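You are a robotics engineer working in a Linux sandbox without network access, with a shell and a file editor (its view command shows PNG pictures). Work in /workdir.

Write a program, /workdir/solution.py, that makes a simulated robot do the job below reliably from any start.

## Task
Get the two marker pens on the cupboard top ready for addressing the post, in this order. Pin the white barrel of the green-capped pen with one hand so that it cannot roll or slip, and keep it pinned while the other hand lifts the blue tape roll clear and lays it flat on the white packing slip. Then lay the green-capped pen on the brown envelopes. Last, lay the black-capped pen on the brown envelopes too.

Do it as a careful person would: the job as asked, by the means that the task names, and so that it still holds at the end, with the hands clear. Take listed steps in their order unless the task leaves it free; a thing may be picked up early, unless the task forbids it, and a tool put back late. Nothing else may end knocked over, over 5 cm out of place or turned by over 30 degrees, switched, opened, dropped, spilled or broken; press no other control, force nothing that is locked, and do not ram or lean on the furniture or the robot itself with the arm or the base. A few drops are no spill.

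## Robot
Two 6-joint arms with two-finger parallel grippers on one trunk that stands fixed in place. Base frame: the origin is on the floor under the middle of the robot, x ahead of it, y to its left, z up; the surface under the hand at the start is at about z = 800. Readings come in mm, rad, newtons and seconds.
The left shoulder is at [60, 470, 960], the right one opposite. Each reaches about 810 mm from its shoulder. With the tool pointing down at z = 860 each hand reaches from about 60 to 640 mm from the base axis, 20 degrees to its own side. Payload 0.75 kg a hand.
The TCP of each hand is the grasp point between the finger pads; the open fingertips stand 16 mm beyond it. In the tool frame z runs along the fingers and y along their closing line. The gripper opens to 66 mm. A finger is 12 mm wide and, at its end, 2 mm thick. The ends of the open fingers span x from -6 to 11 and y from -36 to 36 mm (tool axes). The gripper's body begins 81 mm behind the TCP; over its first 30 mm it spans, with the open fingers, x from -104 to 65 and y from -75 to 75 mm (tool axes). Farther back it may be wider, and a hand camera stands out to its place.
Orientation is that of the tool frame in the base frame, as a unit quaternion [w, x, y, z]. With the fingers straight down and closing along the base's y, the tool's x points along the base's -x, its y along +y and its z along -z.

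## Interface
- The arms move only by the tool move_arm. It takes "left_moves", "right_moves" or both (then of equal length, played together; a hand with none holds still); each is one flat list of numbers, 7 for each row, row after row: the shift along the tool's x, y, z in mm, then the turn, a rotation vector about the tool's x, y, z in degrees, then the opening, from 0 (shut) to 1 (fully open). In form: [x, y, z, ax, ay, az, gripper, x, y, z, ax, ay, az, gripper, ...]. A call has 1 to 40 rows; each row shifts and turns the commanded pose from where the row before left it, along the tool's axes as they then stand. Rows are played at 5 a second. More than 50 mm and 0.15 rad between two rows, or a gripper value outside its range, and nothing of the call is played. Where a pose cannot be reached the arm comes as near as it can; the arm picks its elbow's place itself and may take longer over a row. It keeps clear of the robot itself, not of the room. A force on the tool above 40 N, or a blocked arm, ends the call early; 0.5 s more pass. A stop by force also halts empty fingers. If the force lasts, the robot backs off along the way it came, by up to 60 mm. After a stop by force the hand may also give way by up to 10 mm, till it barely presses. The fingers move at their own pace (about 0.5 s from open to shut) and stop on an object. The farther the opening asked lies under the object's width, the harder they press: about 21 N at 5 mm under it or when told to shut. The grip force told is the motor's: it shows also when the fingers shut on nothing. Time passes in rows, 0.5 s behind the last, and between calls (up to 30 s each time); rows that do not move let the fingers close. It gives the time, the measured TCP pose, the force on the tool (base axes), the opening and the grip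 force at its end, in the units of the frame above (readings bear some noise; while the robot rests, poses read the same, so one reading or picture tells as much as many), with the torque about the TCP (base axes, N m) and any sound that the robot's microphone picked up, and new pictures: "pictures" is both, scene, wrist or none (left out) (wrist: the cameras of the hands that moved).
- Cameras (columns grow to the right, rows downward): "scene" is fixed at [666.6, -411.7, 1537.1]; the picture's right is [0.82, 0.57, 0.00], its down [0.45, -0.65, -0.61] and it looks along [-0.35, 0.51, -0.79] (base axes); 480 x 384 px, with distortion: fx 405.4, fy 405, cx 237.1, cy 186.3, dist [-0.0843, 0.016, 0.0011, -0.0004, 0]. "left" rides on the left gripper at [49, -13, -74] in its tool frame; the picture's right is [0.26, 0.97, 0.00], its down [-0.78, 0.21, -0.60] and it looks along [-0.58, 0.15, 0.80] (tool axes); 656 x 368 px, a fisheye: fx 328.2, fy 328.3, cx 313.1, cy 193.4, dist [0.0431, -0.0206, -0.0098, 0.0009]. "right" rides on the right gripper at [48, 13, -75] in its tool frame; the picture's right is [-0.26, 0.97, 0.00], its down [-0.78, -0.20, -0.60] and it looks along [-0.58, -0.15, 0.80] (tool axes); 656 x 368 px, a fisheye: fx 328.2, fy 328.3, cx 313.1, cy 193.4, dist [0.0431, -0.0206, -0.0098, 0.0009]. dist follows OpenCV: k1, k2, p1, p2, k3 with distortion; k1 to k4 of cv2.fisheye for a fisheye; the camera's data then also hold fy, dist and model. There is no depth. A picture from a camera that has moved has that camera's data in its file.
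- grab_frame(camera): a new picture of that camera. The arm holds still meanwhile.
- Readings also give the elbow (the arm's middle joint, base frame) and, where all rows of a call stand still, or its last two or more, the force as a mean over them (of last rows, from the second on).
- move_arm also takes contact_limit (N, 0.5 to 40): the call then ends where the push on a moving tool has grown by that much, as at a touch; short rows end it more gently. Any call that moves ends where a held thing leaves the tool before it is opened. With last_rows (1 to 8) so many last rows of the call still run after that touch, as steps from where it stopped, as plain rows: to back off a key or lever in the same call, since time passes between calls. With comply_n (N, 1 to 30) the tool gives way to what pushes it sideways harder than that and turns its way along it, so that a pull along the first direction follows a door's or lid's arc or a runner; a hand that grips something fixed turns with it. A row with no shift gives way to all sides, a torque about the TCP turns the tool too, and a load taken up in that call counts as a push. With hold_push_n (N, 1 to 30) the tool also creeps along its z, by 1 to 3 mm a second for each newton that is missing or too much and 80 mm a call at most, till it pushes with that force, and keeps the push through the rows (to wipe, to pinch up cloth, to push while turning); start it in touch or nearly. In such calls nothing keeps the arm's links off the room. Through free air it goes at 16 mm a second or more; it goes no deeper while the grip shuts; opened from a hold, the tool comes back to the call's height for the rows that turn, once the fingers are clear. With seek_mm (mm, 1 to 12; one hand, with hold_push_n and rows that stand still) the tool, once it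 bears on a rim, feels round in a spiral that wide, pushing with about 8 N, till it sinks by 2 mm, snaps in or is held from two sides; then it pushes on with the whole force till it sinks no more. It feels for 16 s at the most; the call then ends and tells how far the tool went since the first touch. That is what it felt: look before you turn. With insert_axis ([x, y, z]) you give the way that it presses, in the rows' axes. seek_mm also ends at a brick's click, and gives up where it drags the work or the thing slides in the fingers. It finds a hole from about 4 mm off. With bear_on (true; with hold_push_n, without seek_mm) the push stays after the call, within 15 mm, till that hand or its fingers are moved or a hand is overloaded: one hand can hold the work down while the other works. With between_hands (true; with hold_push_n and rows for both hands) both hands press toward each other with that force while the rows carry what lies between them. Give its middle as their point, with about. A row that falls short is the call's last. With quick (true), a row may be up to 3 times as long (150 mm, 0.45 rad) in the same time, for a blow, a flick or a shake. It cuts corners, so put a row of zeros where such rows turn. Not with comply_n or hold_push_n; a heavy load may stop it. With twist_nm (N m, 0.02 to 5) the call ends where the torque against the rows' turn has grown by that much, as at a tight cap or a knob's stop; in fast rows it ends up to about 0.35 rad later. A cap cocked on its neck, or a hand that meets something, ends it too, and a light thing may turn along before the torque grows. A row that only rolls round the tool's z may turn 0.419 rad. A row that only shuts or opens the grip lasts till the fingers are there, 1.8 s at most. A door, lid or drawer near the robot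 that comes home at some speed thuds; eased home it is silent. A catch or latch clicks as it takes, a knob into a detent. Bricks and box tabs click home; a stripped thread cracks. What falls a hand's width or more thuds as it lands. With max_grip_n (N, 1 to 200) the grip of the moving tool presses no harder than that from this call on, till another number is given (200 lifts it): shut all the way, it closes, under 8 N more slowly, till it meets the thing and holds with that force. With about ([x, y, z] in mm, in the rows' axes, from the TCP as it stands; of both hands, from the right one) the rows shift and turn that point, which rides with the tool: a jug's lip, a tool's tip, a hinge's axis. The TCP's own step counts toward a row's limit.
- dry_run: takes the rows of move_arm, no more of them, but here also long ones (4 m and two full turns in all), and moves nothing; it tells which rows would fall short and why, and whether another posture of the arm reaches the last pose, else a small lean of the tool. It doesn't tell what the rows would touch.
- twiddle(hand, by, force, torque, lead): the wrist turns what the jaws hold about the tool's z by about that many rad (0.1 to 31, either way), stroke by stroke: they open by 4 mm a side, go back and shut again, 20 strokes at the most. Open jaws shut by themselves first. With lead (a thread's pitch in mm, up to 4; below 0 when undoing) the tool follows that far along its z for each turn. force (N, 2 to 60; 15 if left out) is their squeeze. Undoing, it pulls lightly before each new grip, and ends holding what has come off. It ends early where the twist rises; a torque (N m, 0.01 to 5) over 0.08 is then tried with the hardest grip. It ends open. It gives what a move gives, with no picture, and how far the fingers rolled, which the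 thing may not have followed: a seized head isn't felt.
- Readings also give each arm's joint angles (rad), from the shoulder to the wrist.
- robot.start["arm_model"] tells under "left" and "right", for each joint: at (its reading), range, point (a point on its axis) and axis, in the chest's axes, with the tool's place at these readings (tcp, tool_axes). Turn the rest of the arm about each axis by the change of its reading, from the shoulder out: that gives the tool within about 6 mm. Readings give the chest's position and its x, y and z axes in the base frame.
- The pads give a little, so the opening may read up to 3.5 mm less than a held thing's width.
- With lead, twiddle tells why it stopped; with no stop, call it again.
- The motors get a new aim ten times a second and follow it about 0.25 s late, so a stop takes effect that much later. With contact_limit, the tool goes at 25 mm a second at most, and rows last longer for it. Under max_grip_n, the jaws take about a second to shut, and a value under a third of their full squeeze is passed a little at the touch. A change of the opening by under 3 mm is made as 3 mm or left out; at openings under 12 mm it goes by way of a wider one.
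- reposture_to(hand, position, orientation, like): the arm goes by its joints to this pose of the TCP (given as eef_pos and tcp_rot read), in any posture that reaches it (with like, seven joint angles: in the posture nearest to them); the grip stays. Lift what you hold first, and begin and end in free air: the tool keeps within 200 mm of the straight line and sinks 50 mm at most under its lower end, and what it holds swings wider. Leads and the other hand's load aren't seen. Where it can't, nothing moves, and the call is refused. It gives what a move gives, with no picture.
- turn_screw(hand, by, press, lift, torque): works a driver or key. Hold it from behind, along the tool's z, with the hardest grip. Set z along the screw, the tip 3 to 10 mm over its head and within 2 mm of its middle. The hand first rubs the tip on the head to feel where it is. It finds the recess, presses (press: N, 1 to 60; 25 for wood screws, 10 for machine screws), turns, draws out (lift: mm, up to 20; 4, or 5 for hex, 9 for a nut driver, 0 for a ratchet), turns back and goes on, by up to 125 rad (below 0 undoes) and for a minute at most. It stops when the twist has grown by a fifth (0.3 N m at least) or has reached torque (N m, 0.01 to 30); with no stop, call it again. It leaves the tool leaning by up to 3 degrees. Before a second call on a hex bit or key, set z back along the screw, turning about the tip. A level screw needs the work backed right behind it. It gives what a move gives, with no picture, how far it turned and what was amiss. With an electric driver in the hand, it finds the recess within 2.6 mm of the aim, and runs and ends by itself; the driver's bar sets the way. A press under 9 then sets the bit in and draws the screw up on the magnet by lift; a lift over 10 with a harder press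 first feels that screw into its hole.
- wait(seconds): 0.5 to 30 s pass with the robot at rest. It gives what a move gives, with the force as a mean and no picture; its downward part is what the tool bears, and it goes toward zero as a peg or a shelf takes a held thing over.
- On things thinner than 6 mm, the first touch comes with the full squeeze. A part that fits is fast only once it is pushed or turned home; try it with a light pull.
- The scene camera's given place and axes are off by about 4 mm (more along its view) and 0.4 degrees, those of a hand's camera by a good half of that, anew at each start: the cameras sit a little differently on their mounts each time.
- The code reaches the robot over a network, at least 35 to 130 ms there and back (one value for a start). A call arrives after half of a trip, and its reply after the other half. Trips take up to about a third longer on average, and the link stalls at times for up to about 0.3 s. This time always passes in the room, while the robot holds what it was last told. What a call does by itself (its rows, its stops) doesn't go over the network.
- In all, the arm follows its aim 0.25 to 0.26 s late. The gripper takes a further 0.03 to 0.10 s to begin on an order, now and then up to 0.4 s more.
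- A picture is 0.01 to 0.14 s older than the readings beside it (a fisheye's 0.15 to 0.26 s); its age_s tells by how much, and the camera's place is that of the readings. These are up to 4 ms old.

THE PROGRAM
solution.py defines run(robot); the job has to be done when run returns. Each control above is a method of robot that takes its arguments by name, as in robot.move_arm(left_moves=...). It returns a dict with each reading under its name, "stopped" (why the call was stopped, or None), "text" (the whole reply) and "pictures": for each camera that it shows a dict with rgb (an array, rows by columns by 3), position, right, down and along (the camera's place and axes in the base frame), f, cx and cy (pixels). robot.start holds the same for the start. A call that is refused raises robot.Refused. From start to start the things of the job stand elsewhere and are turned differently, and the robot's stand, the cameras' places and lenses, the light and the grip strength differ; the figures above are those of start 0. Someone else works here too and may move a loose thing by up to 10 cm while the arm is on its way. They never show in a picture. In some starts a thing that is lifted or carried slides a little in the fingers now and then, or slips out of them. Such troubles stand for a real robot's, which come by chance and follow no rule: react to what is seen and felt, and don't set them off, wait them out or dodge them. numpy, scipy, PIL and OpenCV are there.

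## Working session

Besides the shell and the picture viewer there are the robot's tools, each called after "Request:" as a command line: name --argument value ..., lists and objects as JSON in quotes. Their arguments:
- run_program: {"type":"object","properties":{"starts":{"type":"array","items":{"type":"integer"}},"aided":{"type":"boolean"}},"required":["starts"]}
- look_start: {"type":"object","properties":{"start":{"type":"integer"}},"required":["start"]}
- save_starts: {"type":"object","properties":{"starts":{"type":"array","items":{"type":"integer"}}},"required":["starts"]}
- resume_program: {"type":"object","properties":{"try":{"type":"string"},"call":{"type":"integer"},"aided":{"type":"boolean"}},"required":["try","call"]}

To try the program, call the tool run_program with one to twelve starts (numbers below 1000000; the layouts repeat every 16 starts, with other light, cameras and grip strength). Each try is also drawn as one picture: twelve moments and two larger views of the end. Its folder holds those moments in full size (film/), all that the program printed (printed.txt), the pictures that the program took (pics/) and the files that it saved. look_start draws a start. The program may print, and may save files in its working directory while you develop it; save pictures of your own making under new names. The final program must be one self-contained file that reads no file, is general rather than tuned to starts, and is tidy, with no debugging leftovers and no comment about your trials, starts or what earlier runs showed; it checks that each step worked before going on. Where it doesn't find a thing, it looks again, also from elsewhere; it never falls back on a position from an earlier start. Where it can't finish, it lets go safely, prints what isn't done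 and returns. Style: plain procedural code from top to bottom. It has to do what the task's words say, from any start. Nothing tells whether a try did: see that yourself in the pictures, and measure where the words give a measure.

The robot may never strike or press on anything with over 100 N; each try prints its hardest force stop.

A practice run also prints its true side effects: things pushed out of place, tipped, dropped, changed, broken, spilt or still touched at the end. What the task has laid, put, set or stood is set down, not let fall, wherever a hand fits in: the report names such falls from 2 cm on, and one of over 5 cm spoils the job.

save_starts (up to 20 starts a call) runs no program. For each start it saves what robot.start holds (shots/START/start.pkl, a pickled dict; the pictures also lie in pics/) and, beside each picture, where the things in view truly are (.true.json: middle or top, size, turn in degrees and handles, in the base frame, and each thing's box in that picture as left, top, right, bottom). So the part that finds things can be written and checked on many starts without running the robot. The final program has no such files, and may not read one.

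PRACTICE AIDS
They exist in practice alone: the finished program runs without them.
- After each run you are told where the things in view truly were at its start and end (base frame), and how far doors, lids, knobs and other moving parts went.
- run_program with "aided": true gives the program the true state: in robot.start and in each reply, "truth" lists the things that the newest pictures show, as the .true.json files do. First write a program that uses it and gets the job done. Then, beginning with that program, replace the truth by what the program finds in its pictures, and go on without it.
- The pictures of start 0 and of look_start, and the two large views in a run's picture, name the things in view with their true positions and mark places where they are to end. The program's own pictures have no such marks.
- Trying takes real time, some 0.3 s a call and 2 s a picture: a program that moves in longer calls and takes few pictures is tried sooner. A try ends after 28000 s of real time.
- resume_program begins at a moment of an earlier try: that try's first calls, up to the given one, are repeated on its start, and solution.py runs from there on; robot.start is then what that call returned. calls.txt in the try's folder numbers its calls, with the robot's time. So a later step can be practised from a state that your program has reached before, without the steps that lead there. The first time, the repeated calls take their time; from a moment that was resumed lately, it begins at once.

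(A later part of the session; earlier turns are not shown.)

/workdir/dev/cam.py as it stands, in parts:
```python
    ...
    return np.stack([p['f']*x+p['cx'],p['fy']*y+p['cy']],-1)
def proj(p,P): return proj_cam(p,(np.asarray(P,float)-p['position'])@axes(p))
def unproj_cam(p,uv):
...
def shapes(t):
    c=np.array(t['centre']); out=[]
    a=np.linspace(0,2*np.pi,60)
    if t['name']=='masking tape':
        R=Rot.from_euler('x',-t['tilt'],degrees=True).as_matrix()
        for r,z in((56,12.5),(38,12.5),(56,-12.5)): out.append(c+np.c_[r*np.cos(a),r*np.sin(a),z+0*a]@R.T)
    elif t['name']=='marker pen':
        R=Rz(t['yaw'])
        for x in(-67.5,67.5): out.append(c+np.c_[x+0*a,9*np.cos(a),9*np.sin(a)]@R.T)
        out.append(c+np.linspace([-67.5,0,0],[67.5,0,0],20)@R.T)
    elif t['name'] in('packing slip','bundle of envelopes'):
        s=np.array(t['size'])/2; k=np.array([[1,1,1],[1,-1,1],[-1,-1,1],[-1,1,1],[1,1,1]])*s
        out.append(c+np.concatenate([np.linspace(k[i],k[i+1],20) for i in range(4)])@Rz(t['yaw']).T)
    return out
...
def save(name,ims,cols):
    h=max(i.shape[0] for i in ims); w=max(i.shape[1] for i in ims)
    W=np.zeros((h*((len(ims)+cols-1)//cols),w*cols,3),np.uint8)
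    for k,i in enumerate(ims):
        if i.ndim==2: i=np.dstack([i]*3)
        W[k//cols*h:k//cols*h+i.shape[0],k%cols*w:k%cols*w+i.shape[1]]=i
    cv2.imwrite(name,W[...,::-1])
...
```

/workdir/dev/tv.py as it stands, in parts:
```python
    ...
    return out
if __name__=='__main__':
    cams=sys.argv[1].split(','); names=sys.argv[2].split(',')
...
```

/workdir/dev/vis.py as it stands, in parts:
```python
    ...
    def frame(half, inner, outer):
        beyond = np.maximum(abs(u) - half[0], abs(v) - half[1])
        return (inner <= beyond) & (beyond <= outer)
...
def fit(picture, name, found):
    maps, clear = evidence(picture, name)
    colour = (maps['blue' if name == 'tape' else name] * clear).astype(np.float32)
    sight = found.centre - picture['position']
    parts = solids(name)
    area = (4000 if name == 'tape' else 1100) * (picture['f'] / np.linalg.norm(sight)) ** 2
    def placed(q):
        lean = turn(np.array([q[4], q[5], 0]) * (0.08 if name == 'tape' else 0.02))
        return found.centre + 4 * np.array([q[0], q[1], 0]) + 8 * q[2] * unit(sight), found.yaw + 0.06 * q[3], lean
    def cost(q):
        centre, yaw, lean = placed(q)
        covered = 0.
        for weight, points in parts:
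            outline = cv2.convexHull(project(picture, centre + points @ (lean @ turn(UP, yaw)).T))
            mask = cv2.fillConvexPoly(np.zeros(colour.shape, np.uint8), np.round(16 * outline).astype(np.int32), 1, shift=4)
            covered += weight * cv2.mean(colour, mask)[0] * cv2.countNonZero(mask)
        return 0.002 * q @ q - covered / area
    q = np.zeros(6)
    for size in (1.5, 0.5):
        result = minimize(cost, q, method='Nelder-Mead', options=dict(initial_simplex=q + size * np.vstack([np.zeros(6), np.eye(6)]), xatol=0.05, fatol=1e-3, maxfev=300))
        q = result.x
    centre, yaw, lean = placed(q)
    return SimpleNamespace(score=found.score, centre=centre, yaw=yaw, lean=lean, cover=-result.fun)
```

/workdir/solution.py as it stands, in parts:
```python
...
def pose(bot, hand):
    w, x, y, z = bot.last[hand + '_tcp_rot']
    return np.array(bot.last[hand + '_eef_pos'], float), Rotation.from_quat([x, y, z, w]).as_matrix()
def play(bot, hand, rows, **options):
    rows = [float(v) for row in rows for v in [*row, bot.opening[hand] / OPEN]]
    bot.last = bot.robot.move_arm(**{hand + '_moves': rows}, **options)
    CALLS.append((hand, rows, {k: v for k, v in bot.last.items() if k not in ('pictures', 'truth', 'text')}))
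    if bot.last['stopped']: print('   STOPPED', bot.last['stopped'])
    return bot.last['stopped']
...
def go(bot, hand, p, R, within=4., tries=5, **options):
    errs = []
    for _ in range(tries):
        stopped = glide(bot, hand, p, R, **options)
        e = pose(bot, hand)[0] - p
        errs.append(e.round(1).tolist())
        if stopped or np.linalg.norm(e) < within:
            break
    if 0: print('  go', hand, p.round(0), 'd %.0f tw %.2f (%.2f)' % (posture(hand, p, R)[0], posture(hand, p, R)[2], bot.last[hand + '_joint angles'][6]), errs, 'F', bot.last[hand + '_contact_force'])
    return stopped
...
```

View /workdir/runs/007_start11/film.png

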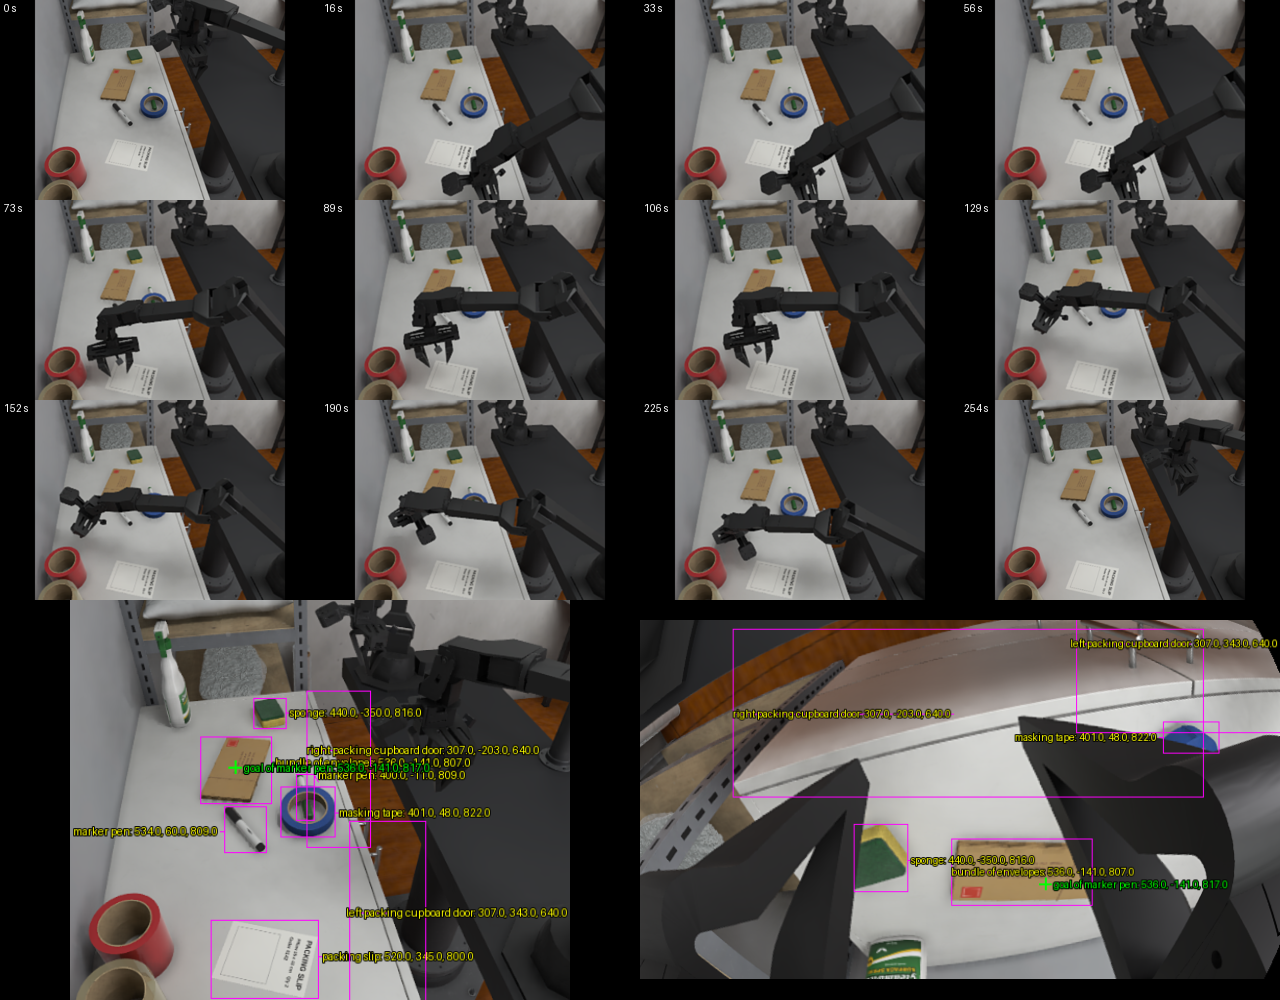

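```bash
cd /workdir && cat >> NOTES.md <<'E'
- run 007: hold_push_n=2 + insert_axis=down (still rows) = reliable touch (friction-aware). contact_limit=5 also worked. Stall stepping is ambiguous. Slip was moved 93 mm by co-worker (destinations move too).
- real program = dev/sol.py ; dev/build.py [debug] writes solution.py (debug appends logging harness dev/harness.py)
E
cat > dev/sol.py <<'E'
"""Pins the green-capped pen, lays the tape roll on the packing slip, then lays both pens on the envelopes.

Lengths are in mm and angles in rad, in the base frame. A tool pose is a point p and a matrix R of its axes.
The scene camera tells roughly where a thing is. A hand's camera guides the last stretch, since it shares the
errors of the hand's readings, and heights are found by touch.
"""
import itertools
from types import SimpleNamespace

import cv2
import numpy as np
from scipy.optimize import minimize
from scipy.spatial.transform import Rotation

UP = np.array([0., 0., 1.])

# The cupboard top and the things. A pen's own x runs from its plug to its cap.
TOP = 800.
WORKSPACE = np.array([[300., -460.], [800., 600.]])
PENS = ('green', 'black')
LABEL = {'green': 'green-capped pen', 'black': 'black-capped pen', 'tape': 'tape roll',
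         'slip': 'packing slip', 'envelopes': 'bundle of envelopes'}
PEN_HALF, PEN_RADIUS, CAP_FROM, PLUG_TO = 67.5, 9., 19., -60.
TAPE_OUTER, TAPE_BLUE, TAPE_INNER = 56., 41., 38.
HEIGHT = {'green': 18., 'black': 18., 'tape': 25., 'slip': 0., 'envelopes': 14.}
OUTLINE = {'green': (58.5, 0., 9.), 'black': (58.5, 0., 9.), 'tape': (0., 0., TAPE_OUTER),
           'slip': (52.5, 74., 0.), 'envelopes': (112., 57., 0.)}  # half length, half width, rounding

# Seeing.
CELL = 2.
SURE = {'green': 0.66, 'black': 0.64, 'tape': 0.5, 'slip': 0.42, 'envelopes': 0.5}  # least score of a find

# The robot.
SHOULDER = {'left': np.array([60., 470., 960.]), 'right': np.array([60., -470., 960.])}
OTHER = {'left': 'right', 'right': 'left'}
UPPER_ARM, FOREARM, WRIST_TO_TCP = 306., 300., 200.
EASY_REACH, FULL_REACH = 587., 596.  # from shoulder to wrist
TIPS = np.array([2.5, 0., 16.])  # between the fingertips, in the tool frame
SIGHT = {'left': np.array([-0.45, 0.13, 0.88]), 'right': np.array([-0.45, -0.13, 0.88])}  # from camera to tips
OPEN, AROUND, RELEASE = 66., 46., 39.

# Handling.
BITE = 6.5  # how far the fingertips reach below the middle of what they grip
NEAR, CARRY, TRAVEL = 30., 46., 160.
ATTEMPTS = 8


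class Unfinished(Exception):
    """A step cannot be done; the message says why."""


# ---------------------------------------------------------------- geometry

def turn(axis, angle=1.):
    return cv2.Rodrigues(np.asarray(axis, float) * angle)[0]


def level(angle):
    return np.array([np.cos(angle), np.sin(angle), 0.])


def bearing(vector):
    return np.arctan2(vector[1], vector[0])


def wrap(angle):
    return (angle + np.pi) % (2 * np.pi) - np.pi


def apart(a, b):
    return np.hypot(a[0] - b[0], a[1] - b[1])


def place(centre, yaw=0., **more):
    return SimpleNamespace(**{'centre': np.array(centre, float), 'yaw': yaw, 'lean': np.eye(3), **more})


def outside(name, thing, points):
    """How far points lie outside a thing's outline, seen from above (negative inside)."""
    length, width, rounding = OUTLINE[name]
    beyond = abs((points - thing.centre) @ turn(UP, thing.yaw))[..., :2] - (length, width)
    return np.linalg.norm(np.maximum(beyond, 0), axis=-1) + np.minimum(beyond.max(-1), 0) - rounding


def pen_axis(pen):
    return pen.centre + np.outer(np.linspace(-PEN_HALF, PEN_HALF, 9), level(pen.yaw))


def change(name, before, after):
    """How far a thing has shifted and turned between two sightings, as a length."""
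    period = 2 * np.pi if name in PENS else np.pi
    turned = abs((after.yaw - before.yaw + period / 2) % period - period / 2)
    return apart(before.centre, after.centre) + (0 if name in ('tape', 'slip') else PEN_HALF * turned)


# ---------------------------------------------------------------- pictures

def project(picture, points):
    """The pixels at which points appear."""
    axes = np.array([picture['right'], picture['down'], picture['along']])
    x, y, z = np.moveaxis((points - picture['position']) @ axes.T, -1, 0)
    k = picture['dist']
    off_axis = np.hypot(x, y) + 1e-9
    angle = np.arctan2(off_axis, z)
    if picture['model'] == 'fisheye':
        angle = np.minimum(angle, 1.3)
        radius = angle * np.polyval([k[3], k[2], k[1], k[0], 1], angle ** 2)
    else:
        slope = np.tan(np.minimum(angle, 0.9))
        radius = slope * np.polyval([k[4], k[1], k[0], 1], slope ** 2)
    return np.stack([picture['cx'] + picture['f'] * radius * x / off_axis,
                     picture['cy'] + picture['fy'] * radius * y / off_axis], -1).astype(np.float32)


def soft(value, width):
    return np.clip(value / width, -1, 1).astype(np.float32)


def disc(radius):
    return cv2.getStructuringElement(cv2.MORPH_ELLIPSE, (2 * radius + 1, 2 * radius + 1))


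def patches(mask, least_area, margin):
    """The large connected patches of a mask, widened by a margin."""
    _, labels, stats, _ = cv2.connectedComponentsWithStats(mask.astype(np.uint8))
    large = mask & (stats[labels, cv2.CC_STAT_AREA] > least_area)
    return cv2.dilate(large.astype(np.uint8), disc(margin)) > 0


def colours(picture, name):
    """Maps from -1 to 1 of the colours in a picture, and 'clear': 0 where something may hide the named thing."""
    rgb = cv2.GaussianBlur(picture['rgb'].astype(np.float32), (0, 0), 0.6) + 4
    light = rgb.mean(2)
    grey = rgb.min(2) > 0.7 * rgb.max(2)
    rgb /= np.median(rgb[grey & (light > np.percentile(light[grey], 70))], axis=0)
    light = rgb.mean(2)
    r, g, b = np.moveaxis(np.log(rgb), -1, 0)
    tint = np.ptp([r, g, b], axis=0)
    maps = {'green': soft(np.minimum(g - r, g - b) - 0.11, 0.07),
            'blue': soft(np.minimum(b - r - 0.28, b - g - 0.12), 0.1),
            'brown': soft(np.minimum.reduce([r - b - 0.27, 0.85 - r + b, 2 * (r - g) - 0.1]), 0.1),
            'black': np.minimum(soft(0.46 - light, 0.14), soft(0.22 - tint, 0.06)),
            'white': np.minimum(soft(light - 0.46, 0.14), soft(0.15 - tint, 0.06)),
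            'tone': np.log(light)}
    scale = min(2.3, picture['f'] / abs(picture['position'][2] - TOP))
    dark = cv2.morphologyEx((maps['black'] > 0.3).astype(np.uint8), cv2.MORPH_OPEN, disc(1)) > 0
    hidden = patches(dark, 2200 * scale ** 2, 2)
    if name != 'tape':
        hidden |= patches(maps['blue'] > 0, 600 * scale ** 2, int(4 * scale) + 1)
    maps['clear'] = (~hidden).astype(np.float32)
    return maps


def pattern(name, u, v):
    """What a thing looks like from above: (colour, weight, region) in its own coordinates u and v."""
    def box(u0, u1, v0, v1):
        return (u0 <= u) & (u <= u1) & (v0 <= v) & (v <= v1)

    def band(inner, outer):
        beyond = np.maximum(abs(u) - OUTLINE[name][0], abs(v) - OUTLINE[name][1])
        return (inner <= beyond) & (beyond <= outer)

    if name == 'tape':
        r = np.hypot(u, v)
        return [('blue', 0.6, (r > TAPE_BLUE + 2) & (r < TAPE_OUTER - 2)),
                ('blue', -0.25, (r > 25) & (r < TAPE_INNER)), ('blue', -0.15, (r > 66) & (r < 85))]
    if name == 'envelopes':
        return [('brown', 0.25, band(-60, -10)), ('brown', 0.4, band(-10, 0)), ('brown', -0.35, band(0, 12))]
    if name == 'slip':
        heading = box(-43, 43, 58, 66) | box(-43, 43, 41, 47)
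        return [('tone', 0.35, band(-6, 0)), ('tone', -0.4, band(0, 7)), ('tone', -0.25, heading)]
    return [(name, 0.4, box(CAP_FROM + 1, PEN_HALF - 1, -7, 7)), (name, 0.2, box(-PEN_HALF, PLUG_TO, -6, 6)),
            ('white', 0.15, box(PLUG_TO + 4, CAP_FROM - 6, -6, 6)),
            (name, -0.25, box(-85, 85, -22, 22) & ~box(-74, 74, -13, 13))]


def top_view(picture, maps, name, points):
    """The colour maps laid on a level grid of points; 0 wherever they tell nothing about the named thing."""
    pixels = project(picture, points)
    view = {key: cv2.remap(value, pixels, None, cv2.INTER_LINEAR) for key, value in maps.items()}
    clear = view['clear']
    if name == 'green':
        green = cv2.morphologyEx((view['green'] > 0).astype(np.uint8), cv2.MORPH_CLOSE, disc(3)) > 0
        clear = clear * ~patches(green, 2600 / CELL ** 2, 2)
    if name == 'slip':
        clear = clear * (view['white'] > 0)
        around = cv2.GaussianBlur(view['tone'] * clear, (0, 0), 4) / (cv2.GaussianBlur(clear, (0, 0), 4) + 1e-3)
        view['tone'] = soft(view['tone'] - around, 0.025)
    return {key: value * clear for key, value in view.items()}


def search(picture, name, near=None, radius=170., lifts=(0.,), yaws=None):
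    """The best match of a thing's pattern in a picture, with its score (1 at most).

    It is sought within a radius of a point or else anywhere, raised off the top by each of the lifts.
    """
    maps = colours(picture, name)
    half = 126. if name == 'envelopes' else 96.
    low, high = WORKSPACE if near is None else (near[:2] - radius, near[:2] + radius)
    x, y = np.meshgrid(*[np.arange(a - half, b + half, CELL) for a, b in zip(low, high)], indexing='ij')
    allowed = (x > WORKSPACE[0, 0]) & (x < WORKSPACE[1, 0]) & (y > WORKSPACE[0, 1]) & (y < WORKSPACE[1, 1])
    if near is not None:
        allowed &= np.hypot(x - near[0], y - near[1]) < radius
    face = TOP + (PEN_RADIUS if name in PENS else HEIGHT[name])
    views = [top_view(picture, maps, name, np.dstack([x, y, np.full_like(x, face + lift)])) for lift in lifts]
    dx, dy = np.meshgrid(*[np.arange(-half, half + 1, CELL)] * 2, indexing='ij')
    if yaws is None:
        yaws = np.radians(np.arange(0, {'tape': 1, 'envelopes': 180}.get(name, 360), 4))
    best = place(UP, score=-1.)
    for yaw in yaws:
        kernels = {}
        c, s = np.cos(yaw), np.sin(yaw)
        for colour, weight, region in pattern(name, c * dx + s * dy, c * dy - s * dx):
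            kernels[colour] = kernels.get(colour, 0) + np.float32(weight * region / region.sum())
        for lift, view in zip(lifts, views):
            score = sum(cv2.filter2D(view[colour], -1, kernel) for colour, kernel in kernels.items())
            score[~allowed] = -1
            at = np.unravel_index(score.argmax(), score.shape)
            if score[at] > best.score:
                best = place([x[at], y[at], TOP + lift + HEIGHT[name] / 2], yaw, score=float(score[at]))
    return best


def solids(name):
    """The convex parts of a pen or the tape as points in its own frame, each with the weight of its colour."""
    around = np.linspace(0, 2 * np.pi, 36, endpoint=False)

    def rod(radius, *ends):
        return np.array([[radius * np.cos(a), radius * np.sin(a), end] for end in ends for a in around])

    if name == 'tape':
        half = HEIGHT[name] / 2
        return [(1, rod(TAPE_OUTER, -half, half)), (0, rod(TAPE_BLUE, half))]
    return [(1, rod(PEN_RADIUS - 0.5, CAP_FROM, PEN_HALF)[:, ::-1]),
            (0, rod(PEN_RADIUS - 1, PLUG_TO, CAP_FROM)[:, ::-1]),
            (2, rod(PEN_RADIUS - 1, -PEN_HALF, PLUG_TO)[:, ::-1])]


def fit(picture, name, guess):
    """Shifts and turns a pen or the tape till it covers its colour in a close picture.

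    The result's 'agreement' runs up to 1 when all that shows of it has the right colour.
    """
    maps = colours(picture, name)
    colour = maps['blue' if name == 'tape' else name] * maps['clear']
    sight = guess.centre - picture['position']
    distance = np.linalg.norm(sight)
    area = (4000 if name == 'tape' else 1100) * (picture['f'] / distance) ** 2
    parts = solids(name)

    def moved(q):
        centre = guess.centre + 4 * np.array([q[0], q[1], 0]) + 8 * q[2] * sight / distance
        if name == 'tape':
            return place(centre, lean=turn([q[3], q[4], 0], 0.08))
        return place(centre, guess.yaw + 0.05 * q[3])

    def drawn(thing):
        axes = thing.lean @ turn(UP, thing.yaw)
        placed = [(weight, thing.centre + points @ axes.T) for weight, points in parts]
        canvas = np.zeros(colour.shape, np.float32)
        for weight, points in sorted(placed, key=lambda part: -np.linalg.norm(part[1].mean(0) - picture['position'])):
            outline = np.round(16 * cv2.convexHull(project(picture, points))).astype(np.int32)
            cv2.fillConvexPoly(canvas, outline, weight, shift=4)
        return canvas

    def misfit(q):
        return 0.003 * q @ q - np.vdot(drawn(moved(q)), colour) / area

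    q = np.zeros(5)
    for size in (1.5, 0.5):
        options = {'initial_simplex': q + size * np.eye(6, 5), 'xatol': 0.05, 'fatol': 1e-3, 'maxfev': 300}
        q = minimize(misfit, q, method='Nelder-Mead', options=options).x
    thing = moved(q)
    canvas = drawn(thing)
    thing.agreement = np.vdot(canvas, colour) / (np.vdot(canvas, maps['clear']) + 0.05 * area)
    return thing


# ---------------------------------------------------------------- the arms

def tool_axes(heading, pitch=0., roll=0.):
    """Fingers down with the camera's side toward the heading; a positive pitch leans the wrist away from it."""
    return turn(UP, heading) @ turn([1, 0, 0], roll) @ turn([0, 1, 0], -pitch) * [1, -1, -1]


def posture(hand, p, R):
    """The arm at a tool pose: its stretch and azimuth, and the wrist's swivel, bend and twist."""
    arm = p - WRIST_TO_TCP * R[:, 2] - SHOULDER[hand]
    stretch, azimuth = np.linalg.norm(arm), bearing(arm)
    droop = np.arccos(min(1., (stretch ** 2 + FOREARM ** 2 - UPPER_ARM ** 2) / (2 * stretch * FOREARM)))
    rise = np.arcsin(arm[2] / stretch) - droop
    forearm = level(azimuth) * np.cos(rise) + UP * np.sin(rise)
    hinge = np.cross(forearm, R[:, 2])
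    return SimpleNamespace(stretch=stretch, azimuth=azimuth, bend=np.arccos(np.clip(forearm @ R[:, 2], -1, 1)),
                           swivel=np.arctan2(hinge[2] / np.cos(rise), hinge @ level(azimuth + np.pi / 2)),
                           twist=np.arctan2(hinge @ R[:, 0], hinge @ R[:, 1]))


def tool_angles(hand, p, R):
    """Heading, pitch and roll, the heading counted so that turning between two of them stays in the wrist's range."""
    heading, roll, pitch = Rotation.from_matrix(R * [1, -1, -1]).as_euler('ZXY')
    arm = posture(hand, p, R)
    about = arm.azimuth - arm.twist + np.pi
    return np.array([about + wrap(heading - about), -pitch, roll])


def within_reach(hand, p, R):
    """The point p, drawn in toward the shoulder as far as the arm needs."""
    arm = p - WRIST_TO_TCP * R[:, 2] - SHOULDER[hand]
    excess = np.hypot(arm[0], arm[1]) - np.sqrt(FULL_REACH ** 2 - arm[2] ** 2)
    return p - max(0., excess) * level(bearing(arm))


def pose(bot, hand):
    w, x, y, z = bot.last[hand + '_tcp_rot']
    return np.array(bot.last[hand + '_eef_pos'], float), Rotation.from_quat([x, y, z, w]).as_matrix()


def holding(bot, hand):
    return bot.opening[hand] == 0 and 9 < bot.last[hand + '_width'] < 24


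def play(bot, hand, rows, **options):
    """Plays rows of six numbers with the hand's present opening; False if they were stopped."""
    for first in range(0, len(rows), 40):
        moves = [float(value) for row in rows[first:first + 40] for value in (*row, bot.opening[hand] / OPEN)]
        bot.last = bot.robot.move_arm(**{hand + '_moves': moves}, **options)
        if bot.last['stopped']:
            return False
    return True


def grip(bot, hand, opening):
    bot.opening[hand] = opening
    play(bot, hand, np.zeros((4, 6)))


def glide(bot, hand, p, R, step=25.):
    """One move from where the tool is read to a pose; the soft joints leave it somewhat short."""
    p0, R0 = here, axes = pose(bot, hand)
    angles0, angles1 = tool_angles(hand, p0, R0), tool_angles(hand, p, R)
    count = 1 + int(max(np.linalg.norm(p - p0) / step, abs(angles1 - angles0).sum() / 0.11))
    rows = []
    for share in np.arange(1, count + 1) / count:
        next_axes = tool_axes(*(angles0 + share * (angles1 - angles0)))
        shift = within_reach(hand, p0 + share * (p - p0), next_axes) - here
        shift *= min(1., 48 / (np.linalg.norm(shift) + 1e-9))
        rows.append([*axes.T @ shift, *Rotation.from_matrix(axes.T @ next_axes).as_rotvec(degrees=True)])
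        here, axes = here + shift, next_axes
    return play(bot, hand, rows)


def go(bot, hand, p, R, tolerance=5., step=25.):
    """Glides to a pose till the readings are there."""
    p = within_reach(hand, p, R)
    for _ in range(4):
        glide(bot, hand, p, R, step)
        if np.linalg.norm(pose(bot, hand)[0] - p) < tolerance:
            break
    if np.linalg.norm(pose(bot, hand)[0] - p) > tolerance + 30:
        raise Unfinished(f'the {hand} arm is blocked')


def creep(bot, hand, p, R):
    """Goes straight up or down to a pose in short steps, keeping to the line; False if something is in the way."""
    sense = np.sign(p[2] - pose(bot, hand)[0][2])
    for _ in range(30):
        here = pose(bot, hand)[0]
        way = sense * (p[2] - here[2])
        if way < (1 if sense < 0 else 4):
            return True
        shift = (p - here) * [1, 1, 0] + sense * min(10., 0.6 * way + 1) * UP
        if sense < 0 and way < 10:
            # Drawing in reverses the shoulder, whose friction then lets the tool sag.
            outward = level(posture(hand, here, R).azimuth)
            shift -= min(0., shift @ outward + 0.7) * outward
        if not glide(bot, hand, here + shift, R, 6.) or (sense < 0 and bot.last[hand + '_contact_force'][2] > 18):
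            return False
    return False


def press_down(bot, hand, force, **options):
    """Lets the tool sink till it bears on something with a light force, and tells its height there."""
    for _ in range(4):
        before, R = pose(bot, hand)
        play(bot, hand, np.zeros((20, 6)), hold_push_n=force, insert_axis=(R.T @ -UP).tolist(), **options)
        if before[2] - pose(bot, hand)[0][2] < 1:
            break
    return pose(bot, hand)[0][2]


def travel(bot, hand, p, R):
    """Takes the empty hand to a pose. On a long way it draws back and turns upright, high over the near edge."""
    bot.opening[hand] = OPEN
    here, axes = pose(bot, hand)
    if here[2] < TOP + 80:
        go(bot, hand, here + (TOP + 95 - here[2]) * UP, axes, 15., 15.)
    angles = tool_angles(hand, here, axes), tool_angles(hand, p, R)
    if apart(here, p) > 150 or abs(angles[1][0] - angles[0][0]) > 0.5:
        for point, (heading, _, _) in zip((here, p), angles):
            high = np.array([min(point[0], 420.), point[1], max(point[2], TOP + TRAVEL)])
            go(bot, hand, high, tool_axes(heading), 35., 35.)
    go(bot, hand, p, R, 8.)


def park(bot, hand):
    spot = np.array([230., 200. * np.sign(SHOULDER[hand][1]), 1020.])
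    if np.linalg.norm(pose(bot, hand)[0] - spot) > 30:
        travel(bot, hand, spot, tool_axes(np.pi))


# ---------------------------------------------------------------- finding things

def snap(bot, camera):
    return bot.robot.grab_frame(camera=camera)['pictures'][camera]


def on_envelopes(bot, point):
    return 'envelopes' in bot.known and outside('envelopes', bot.known['envelopes'], point) < 0


def note(bot, name, thing):
    """Keeps a sighting. Only the tape's height is taken from pictures; the rest lie on the top or the envelopes."""
    if name != 'tape':
        raised = name in PENS and on_envelopes(bot, thing.centre)
        thing.centre[2] = TOP + HEIGHT[name] / 2 + raised * HEIGHT['envelopes']
    bot.known[name] = thing


def spot_in(bot, picture, name, near, radius=170., least=None):
    """Searches a picture and keeps what it finds; False if the match is poor."""
    close = picture['model'] == 'fisheye'
    found = search(picture, name, near, radius, (-10., 0., 10., 20.) if close else (5. if name == 'tape' else 0.,))
    if found.score < (least or SURE[name]):
        return False
    note(bot, name, fit(picture, name, found) if close and name not in ('slip', 'envelopes') else found)
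    return True


def find(bot, name, near=None, radius=220.):
    """Finds a thing anew: with the scene camera, else from above with the free hands, nearest places first."""
    doubted = bot.known.pop(name, None)
    hands = [hand for hand in OTHER if hand != bot.pinning]
    for hand in hands:
        park(bot, hand)
    if spot_in(bot, snap(bot, 'scene'), name, near, radius):
        if doubted is None or change(name, doubted, bot.known[name]) > 25:
            return
    points = [np.array([x, y, TOP]) for x in (440., 610.) for y in np.arange(-300., 451., 125.)]
    points = sorted(points + ([] if near is None else [near]),
                    key=lambda point: apart(point, [600., 0.] if near is None else near))
    for number, point in enumerate(points):
        hand = min(hands, key=lambda side: apart(point, SHOULDER[side]))
        if bot.pinning and apart(point, pose(bot, bot.pinning)[0]) < 130:
            continue
        if OTHER[hand] in hands:
            park(bot, OTHER[hand])
        R = tool_axes(bearing(SHOULDER[hand] - point), -np.clip((point[0] - 400) / 550, 0, 0.45))
        travel(bot, hand, point - R @ (SIGHT[hand] * 200 + [-35., 0., 0.] * np.array(-1)), R)
        for camera in (hand, 'scene'):
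            wide = near is None or number > 3
            if spot_in(bot, snap(bot, camera), name, None if wide else near, radius, SURE[name] + 0.06 * wide):
                return
    bot.known.pop(name, None)
    raise Unfinished(f'the {LABEL[name]} is not to be found')


def view(bot, hand, name, R):
    """Looks at a thing from close by with the tool turned as given. Gives the picture, or None if it is not there."""
    centre = bot.known[name].centre
    p = centre - R @ (TIPS + (125 if name == 'envelopes' else 100) * SIGHT[hand])
    travel(bot, hand, p + max(0., TOP + 85 - p[2]) * UP, R)
    picture = snap(bot, hand)
    if spot_in(bot, picture, name, centre):
        return picture
    find(bot, name, centre)
    return None


def confirm(bot, hand, name):
    """Corrects the place of a pen or the tape from just above it, where only part of it shows."""
    expected = bot.known[name]
    picture = snap(bot, hand)
    lift = expected.centre[2] - TOP - HEIGHT[name] / 2
    guess = search(picture, name, expected.centre, 22., lift + np.array([-10., 0., 10.]), [expected.yaw])
    found = fit(picture, name, guess)
    if found.agreement < 0.4 or change(name, expected, found) > 28:
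        return False
    note(bot, name, found)
    return True


# ---------------------------------------------------------------- planning

def tool_pose(thing, hold, skew=0., roll=0.):
    """The tool's pose for gripping a thing.

    A hold says how far from its centre the thing is gripped, how the tool is turned to it and the tool's pitch.
    The skew turns the gripped point round the tape; a pen gripped askew swivels into line.
    """
    R = tool_axes(thing.yaw + skew + hold.turn, hold.pitch, roll)
    tips = R @ TIPS
    height = -BITE - tips[2] + 5.5 * abs(R[2, 0]) + 12 * abs(R[2, 1])
    shift = height * UP - (tips - R[:, 2] * (tips[2] + height) / R[2, 2]) * [1, 1, 0]
    point = hold.offset * level(thing.yaw + (0 if hold.swivels else skew))
    return thing.centre + thing.lean @ (point + shift), thing.lean @ R


def holds(name):
    """The ways to hold a pen or the tape, each with a cost."""
    if name == 'tape':
        return [(abs(pitch) / 8, SimpleNamespace(offset=(TAPE_OUTER + TAPE_INNER) / 2, turn=side,
                                                 pitch=np.radians(pitch), swivels=False))
                for side in (np.pi / 2, -np.pi / 2) for pitch in range(-30, 31, 10)]
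    return [(abs(pitch - 8) / 25 + max(0, abs(pitch) - 28) / 8 + abs(offset) / 20,
             SimpleNamespace(offset=offset, turn=side, pitch=np.radians(pitch), swivels=True))
            for side in (0., np.pi) for pitch in (-46, -39, -30, -20, -10, 0, 10, 20, 29, 36)
            for offset in (0., -15., 15., -30., 30., -45., 45., -55., 55.)]


def slants(name):
    """The skews and rolls with which a pen or the tape may be gripped, each with a cost."""
    if name == 'tape':
        return [(0., (np.radians(skew), 0.)) for skew in range(0, 360, 15)]
    return [((skew / 16) ** 2 + (roll / 7) ** 2, (np.radians(skew), np.radians(roll)))
            for skew in range(-40, 41, 10) for roll in range(-12, 13, 6)]


def hand_points(p, R):
    """Points on the outside of a hand: fingertips, fingers, camera, body and the box behind it."""
    half = np.array([[2.5, AROUND / 2 + 2, 16], [-10, 35, -15], [15, 35, -15], [65, 25, -72],
                     [30, 75, -81], [-30, 75, -81], [-115, 32, -85], [-115, 32, -150]])
    return p + np.vstack([half, half * [1, -1, 1]]) @ R.T


def awkwardness(bot, hand, name, thing, p, R):
    """The cost of a tool pose at a thing: infinite out of reach, and rising near the arm's limits and other things."""
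    arm = posture(hand, p + 20 * UP, R)
    if arm.stretch > EASY_REACH or abs(arm.twist) > 2.75 or arm.bend < 0.4 or abs(arm.swivel) > 1.45:
        return np.inf
    points = hand_points(p, R)
    overhang = points[:, 0].max() - max(590., p[0] + 40)  # toward whatever stands at the back of the top
    cost = max(0., arm.stretch - 550) / 30 + 2 * max(0., abs(arm.twist) - 2.3) + max(0., overhang) / 12
    for other, neighbour in bot.known.items():
        top = neighbour.centre[2] + HEIGHT[other] / 2 + (12 if other == 'tape' else 0)
        if other != name and top > thing.centre[2] - 4:
            room = np.maximum(outside(other, neighbour, points), points[:, 2] - top).min()
            cost += max(0., 14 - room) / 3
    if bot.pinning:
        theirs = hand_points(*pose(bot, bot.pinning))
        cost += max(0., 110 - np.linalg.norm(points[:, None] - theirs, axis=2).min()) / 12
    return cost


def cheapest(options, extra_cost):
    """Of (cost, option) pairs, the one with the least sum of its cost and its extra cost."""
    best = (np.inf, None)
    for cost, option in sorted(options, key=lambda pair: pair[0]):
        if cost >= best[0]:
            break
        best = min(best, (cost + extra_cost(option), option), key=lambda pair: pair[0])
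    return best


def best_pick(bot, hand, name, hold):
    thing = bot.known[name]
    return cheapest(slants(name), lambda slant: awkwardness(bot, hand, name, thing, *tool_pose(thing, hold, *slant)))


def best_lay(bot, hand, name, hold, spots, start):
    """The best of the spots for laying a thing that is held so, coming from the tool pose start."""
    heading = tool_angles(hand, *start)[0]

    def lay_cost(spot):
        p, R = tool_pose(spot, hold)
        cost = awkwardness(bot, hand, name, spot, p, R)
        return cost if cost == np.inf else cost + 0.6 * abs(tool_angles(hand, p, R)[0] - heading)

    return cheapest(spots, lay_cost)


def plan_move(bot, hand, name, spots):
    """The best way for a hand to take a thing to one of the spots, with its cost."""
    def planned(hold):
        cost, slant = best_pick(bot, hand, name, hold)
        if slant is None:
            return np.inf, None
        lay_cost, spot = best_lay(bot, hand, name, hold, spots, tool_pose(bot.known[name], hold, *slant))
        return cost + lay_cost, SimpleNamespace(hand=hand, hold=hold, slant=slant, spot=spot)

    cost, hold = cheapest(holds(name), lambda option: planned(option)[0])
    return cost, hold and planned(hold)[1]


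def spots_on_slip(bot):
    centre = bot.known['slip'].centre + HEIGHT['tape'] / 2 * UP
    return [(0., place(centre, np.radians(yaw))) for yaw in range(0, 360, 15)]


def spots_on_envelopes(bot, name):
    """Places for a pen that are well inside the envelopes' edges and leave room for the other pen."""
    envelopes = bot.known['envelopes']
    other = next(pen for pen in PENS if pen != name)
    taken = other in bot.known and on_envelopes(bot, bot.known[other].centre)
    spots = []
    for u, v, skew, flip in itertools.product((0, -16, 16, -32, 32), (-30, -24, -16, 16, 24, 30),
                                              range(-24, 25, 8), (0, 180)):
        centre = envelopes.centre + turn(UP, envelopes.yaw) @ [u, v, HEIGHT['envelopes'] / 2 + PEN_RADIUS]
        spot = place(centre, envelopes.yaw + np.radians(skew + flip))
        margin = -outside('envelopes', envelopes, pen_axis(spot)).max()
        room = outside(other, bot.known[other], pen_axis(spot)).min() if taken else 2 * abs(v) - PEN_RADIUS
        if margin > 6 and room > 20:
            spots.append((max(0, 33 - margin) / 6 + max(0, 38 - room) / 4 + abs(u) / 40, spot))
    return spots


def spots_between(bot, name, hand):
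    """Free places near where the green-capped pen first lay, from which the given hand can take a pen easily."""
    plain = [(cost, hold) for cost, hold in holds(name) if hold.offset == 0 and abs(hold.pitch) < 0.55]
    spots = []
    for dx, dy, yaw in itertools.product((0, 35, 70, 105), range(-140, 141, 35), range(0, 360, 20)):
        spot = place(bot.first_place + [dx, dy, 0], np.radians(yaw))
        if all(outside(other, thing, pen_axis(spot)).min() > 30 for other, thing in bot.known.items() if other != name):
            cost, _ = cheapest(plain, lambda hold: awkwardness(bot, hand, name, spot, *tool_pose(spot, hold)))
            spots.append((cost, spot))
    return spots


# ---------------------------------------------------------------- handling

def let_go(bot, hand):
    """Eases the push, opens the fingers a little and draws them up and away."""
    p, R = pose(bot, hand)
    glide(bot, hand, p + 6 * UP, R)
    grip(bot, hand, RELEASE)
    creep(bot, hand, p + NEAR * UP, R)


def take(bot, name, plan, gap=PEN_RADIUS - BITE):
    """Comes down on a thing and shuts the fingers on it; False if that failed or the thing lies otherwise."""
    hand, expected = plan.hand, bot.known[name]
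    if view(bot, hand, name, tool_pose(expected, plan.hold, *plan.slant)[1]) is None:
        return False
    p, R = tool_pose(bot.known[name], plan.hold, *plan.slant)
    if change(name, expected, bot.known[name]) > 30 or posture(hand, p, R).stretch > FULL_REACH:
        return False
    go(bot, hand, p + (NEAR + 20) * UP, R, 12., 15.)
    creep(bot, hand, p + NEAR * UP, R)
    if not confirm(bot, hand, name):
        return False
    p, R = tool_pose(bot.known[name], plan.hold, *plan.slant)
    bot.opening[hand] = AROUND + 25 * abs(np.sin(plan.slant[0])) * plan.hold.swivels
    creep(bot, hand, p + (NEAR - 12) * UP, R)
    if name in PENS:
        floor = press_down(bot, hand, 2)
        if floor > p[2] + 13:
            return False
        p[2] = floor + gap
        creep(bot, hand, p + 16 * UP, R)
    creep(bot, hand, p, R)
    if pose(bot, hand)[0][2] < p[2] + 5:
        grip(bot, hand, 0)
    if holding(bot, hand):
        return True
    let_go(bot, hand)
    return False


def carry(bot, hand, p, R):
    """Carries a thing level to a pose, turning it in mid-way; False if it has slipped out."""
    start, axes = pose(bot, hand)
    for share, turned in ((0.2, axes), (0.7, R), (1., R), (1., R)):
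        aim = start + share * (p - start)
        aim[2] = max(p[2], pose(bot, hand)[0][2])
        glide(bot, hand, aim, turned, 15.)
        if not holding(bot, hand):
            return False
    if apart(pose(bot, hand)[0], p) > 40:
        raise Unfinished(f'the {hand} arm is blocked')
    return True


def has_moved(bot, hand, name):
    """With a thing in the hand, looks whether its destination has been moved, and keeps the new place if so."""
    expected = bot.known[name]
    for camera, slack in ((hand, 30), ('scene', 50)):
        if spot_in(bot, snap(bot, camera), name, expected.centre, 130.):
            if change(name, expected, bot.known[name]) > slack:
                return True
            bot.known[name] = expected
    return False


def bring(bot, name, plan, destination=None, spots=None):
    """Lifts a gripped thing, carries it to its spot and sets it down by touch; False if it slipped out on the way."""
    hand, spot = plan.hand, plan.spot
    p, R = pose(bot, hand)
    height = p[2] + CARRY - (bot.known[name].centre[2] - TOP - HEIGHT[name] / 2) * (name in PENS)
    creep(bot, hand, np.array([p[0], p[1], height]), R)
    p, R = tool_pose(spot, plan.hold)
    held = holding(bot, hand) and carry(bot, hand, np.array([p[0], p[1], height]), R)
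    if held and destination and has_moved(bot, hand, destination):
        spot = best_lay(bot, hand, name, plan.hold, spots(), pose(bot, hand))[1] or bot.known[name]
        p, R = tool_pose(spot, plan.hold, *(plan.slant if spot is bot.known[name] else ()))
        held = carry(bot, hand, np.array([p[0], p[1], height]), R)
    if held:
        creep(bot, hand, p + 14 * UP, R)
        held = holding(bot, hand)
    if not held:
        print(f'The {LABEL[name]} slipped out of the fingers.')
        lost_at = pose(bot, hand)[0]
        del bot.known[name]
        find(bot, name, lost_at * [1, 1, 0] + TOP * UP)
        return False
    press_down(bot, hand, 2)
    let_go(bot, hand)
    note(bot, name, place(spot.centre, 0. if name == 'tape' else spot.yaw))
    return True


# ---------------------------------------------------------------- the job

def nearer_hand(bot, name):
    return min(OTHER, key=lambda hand: apart(bot.known[name].centre, SHOULDER[hand]))


def survey(bot):
    for name in ('tape', 'envelopes', 'slip', 'black'):
        find(bot, name)
    find(bot, 'green', bot.known['tape'].centre, 130.)


def pin_green_pen(bot):
    """Grips the bare part of the barrel and presses it on the top, the wrist leaning away from the tape."""
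    hand = OTHER[nearer_hand(bot, 'slip')]
    options = [(abs(pitch - 15) / 20 + abs(offset + 36) / 8,
                SimpleNamespace(offset=offset, turn=0., pitch=np.radians(pitch), swivels=True))
               for pitch in range(5, 36, 5) for offset in (-44., -36., -28., -20.)]
    for _ in range(ATTEMPTS):
        pen = bot.known['green']
        _, hold = cheapest(options, lambda option: awkwardness(bot, hand, 'green', pen, *tool_pose(pen, option)))
        if hold is None:
            find(bot, 'green', pen.centre)
            continue
        park(bot, OTHER[hand])
        if take(bot, 'green', SimpleNamespace(hand=hand, hold=hold, slant=(0., 0.)), gap=4.):
            press_down(bot, hand, 4, bear_on=True)
            if holding(bot, hand):
                bot.pinning, bot.first_place = hand, bot.known['green'].centre.copy()
                return
            let_go(bot, hand)
    raise Unfinished('the barrel could not be gripped')


def lay_tape(bot):
    hand = OTHER[bot.pinning]
    for _ in range(ATTEMPTS):
        _, plan = plan_move(bot, hand, 'tape', spots_on_slip(bot))
        if plan is None:
            raise Unfinished('the tape roll or the packing slip is out of reach')
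        if view(bot, hand, 'slip', tool_pose(plan.spot, plan.hold)[1]) is None:
            continue
        _, plan = plan_move(bot, hand, 'tape', spots_on_slip(bot))
        if plan is None or not take(bot, 'tape', plan):
            continue
        if not holding(bot, bot.pinning):
            raise Unfinished('the green-capped pen has come loose')
        if not bring(bot, 'tape', plan, 'slip', lambda: spots_on_slip(bot)):
            continue
        picture = view(bot, hand, 'tape', pose(bot, hand)[1])
        if picture is None:
            continue
        spot_in(bot, picture, 'slip', bot.known['slip'].centre, 130., 0.3)
        tape = bot.known['tape']
        if apart(tape.centre, bot.known['slip'].centre) < 18 and tape.lean[2, 2] > np.cos(0.17):
            park(bot, hand)
            return
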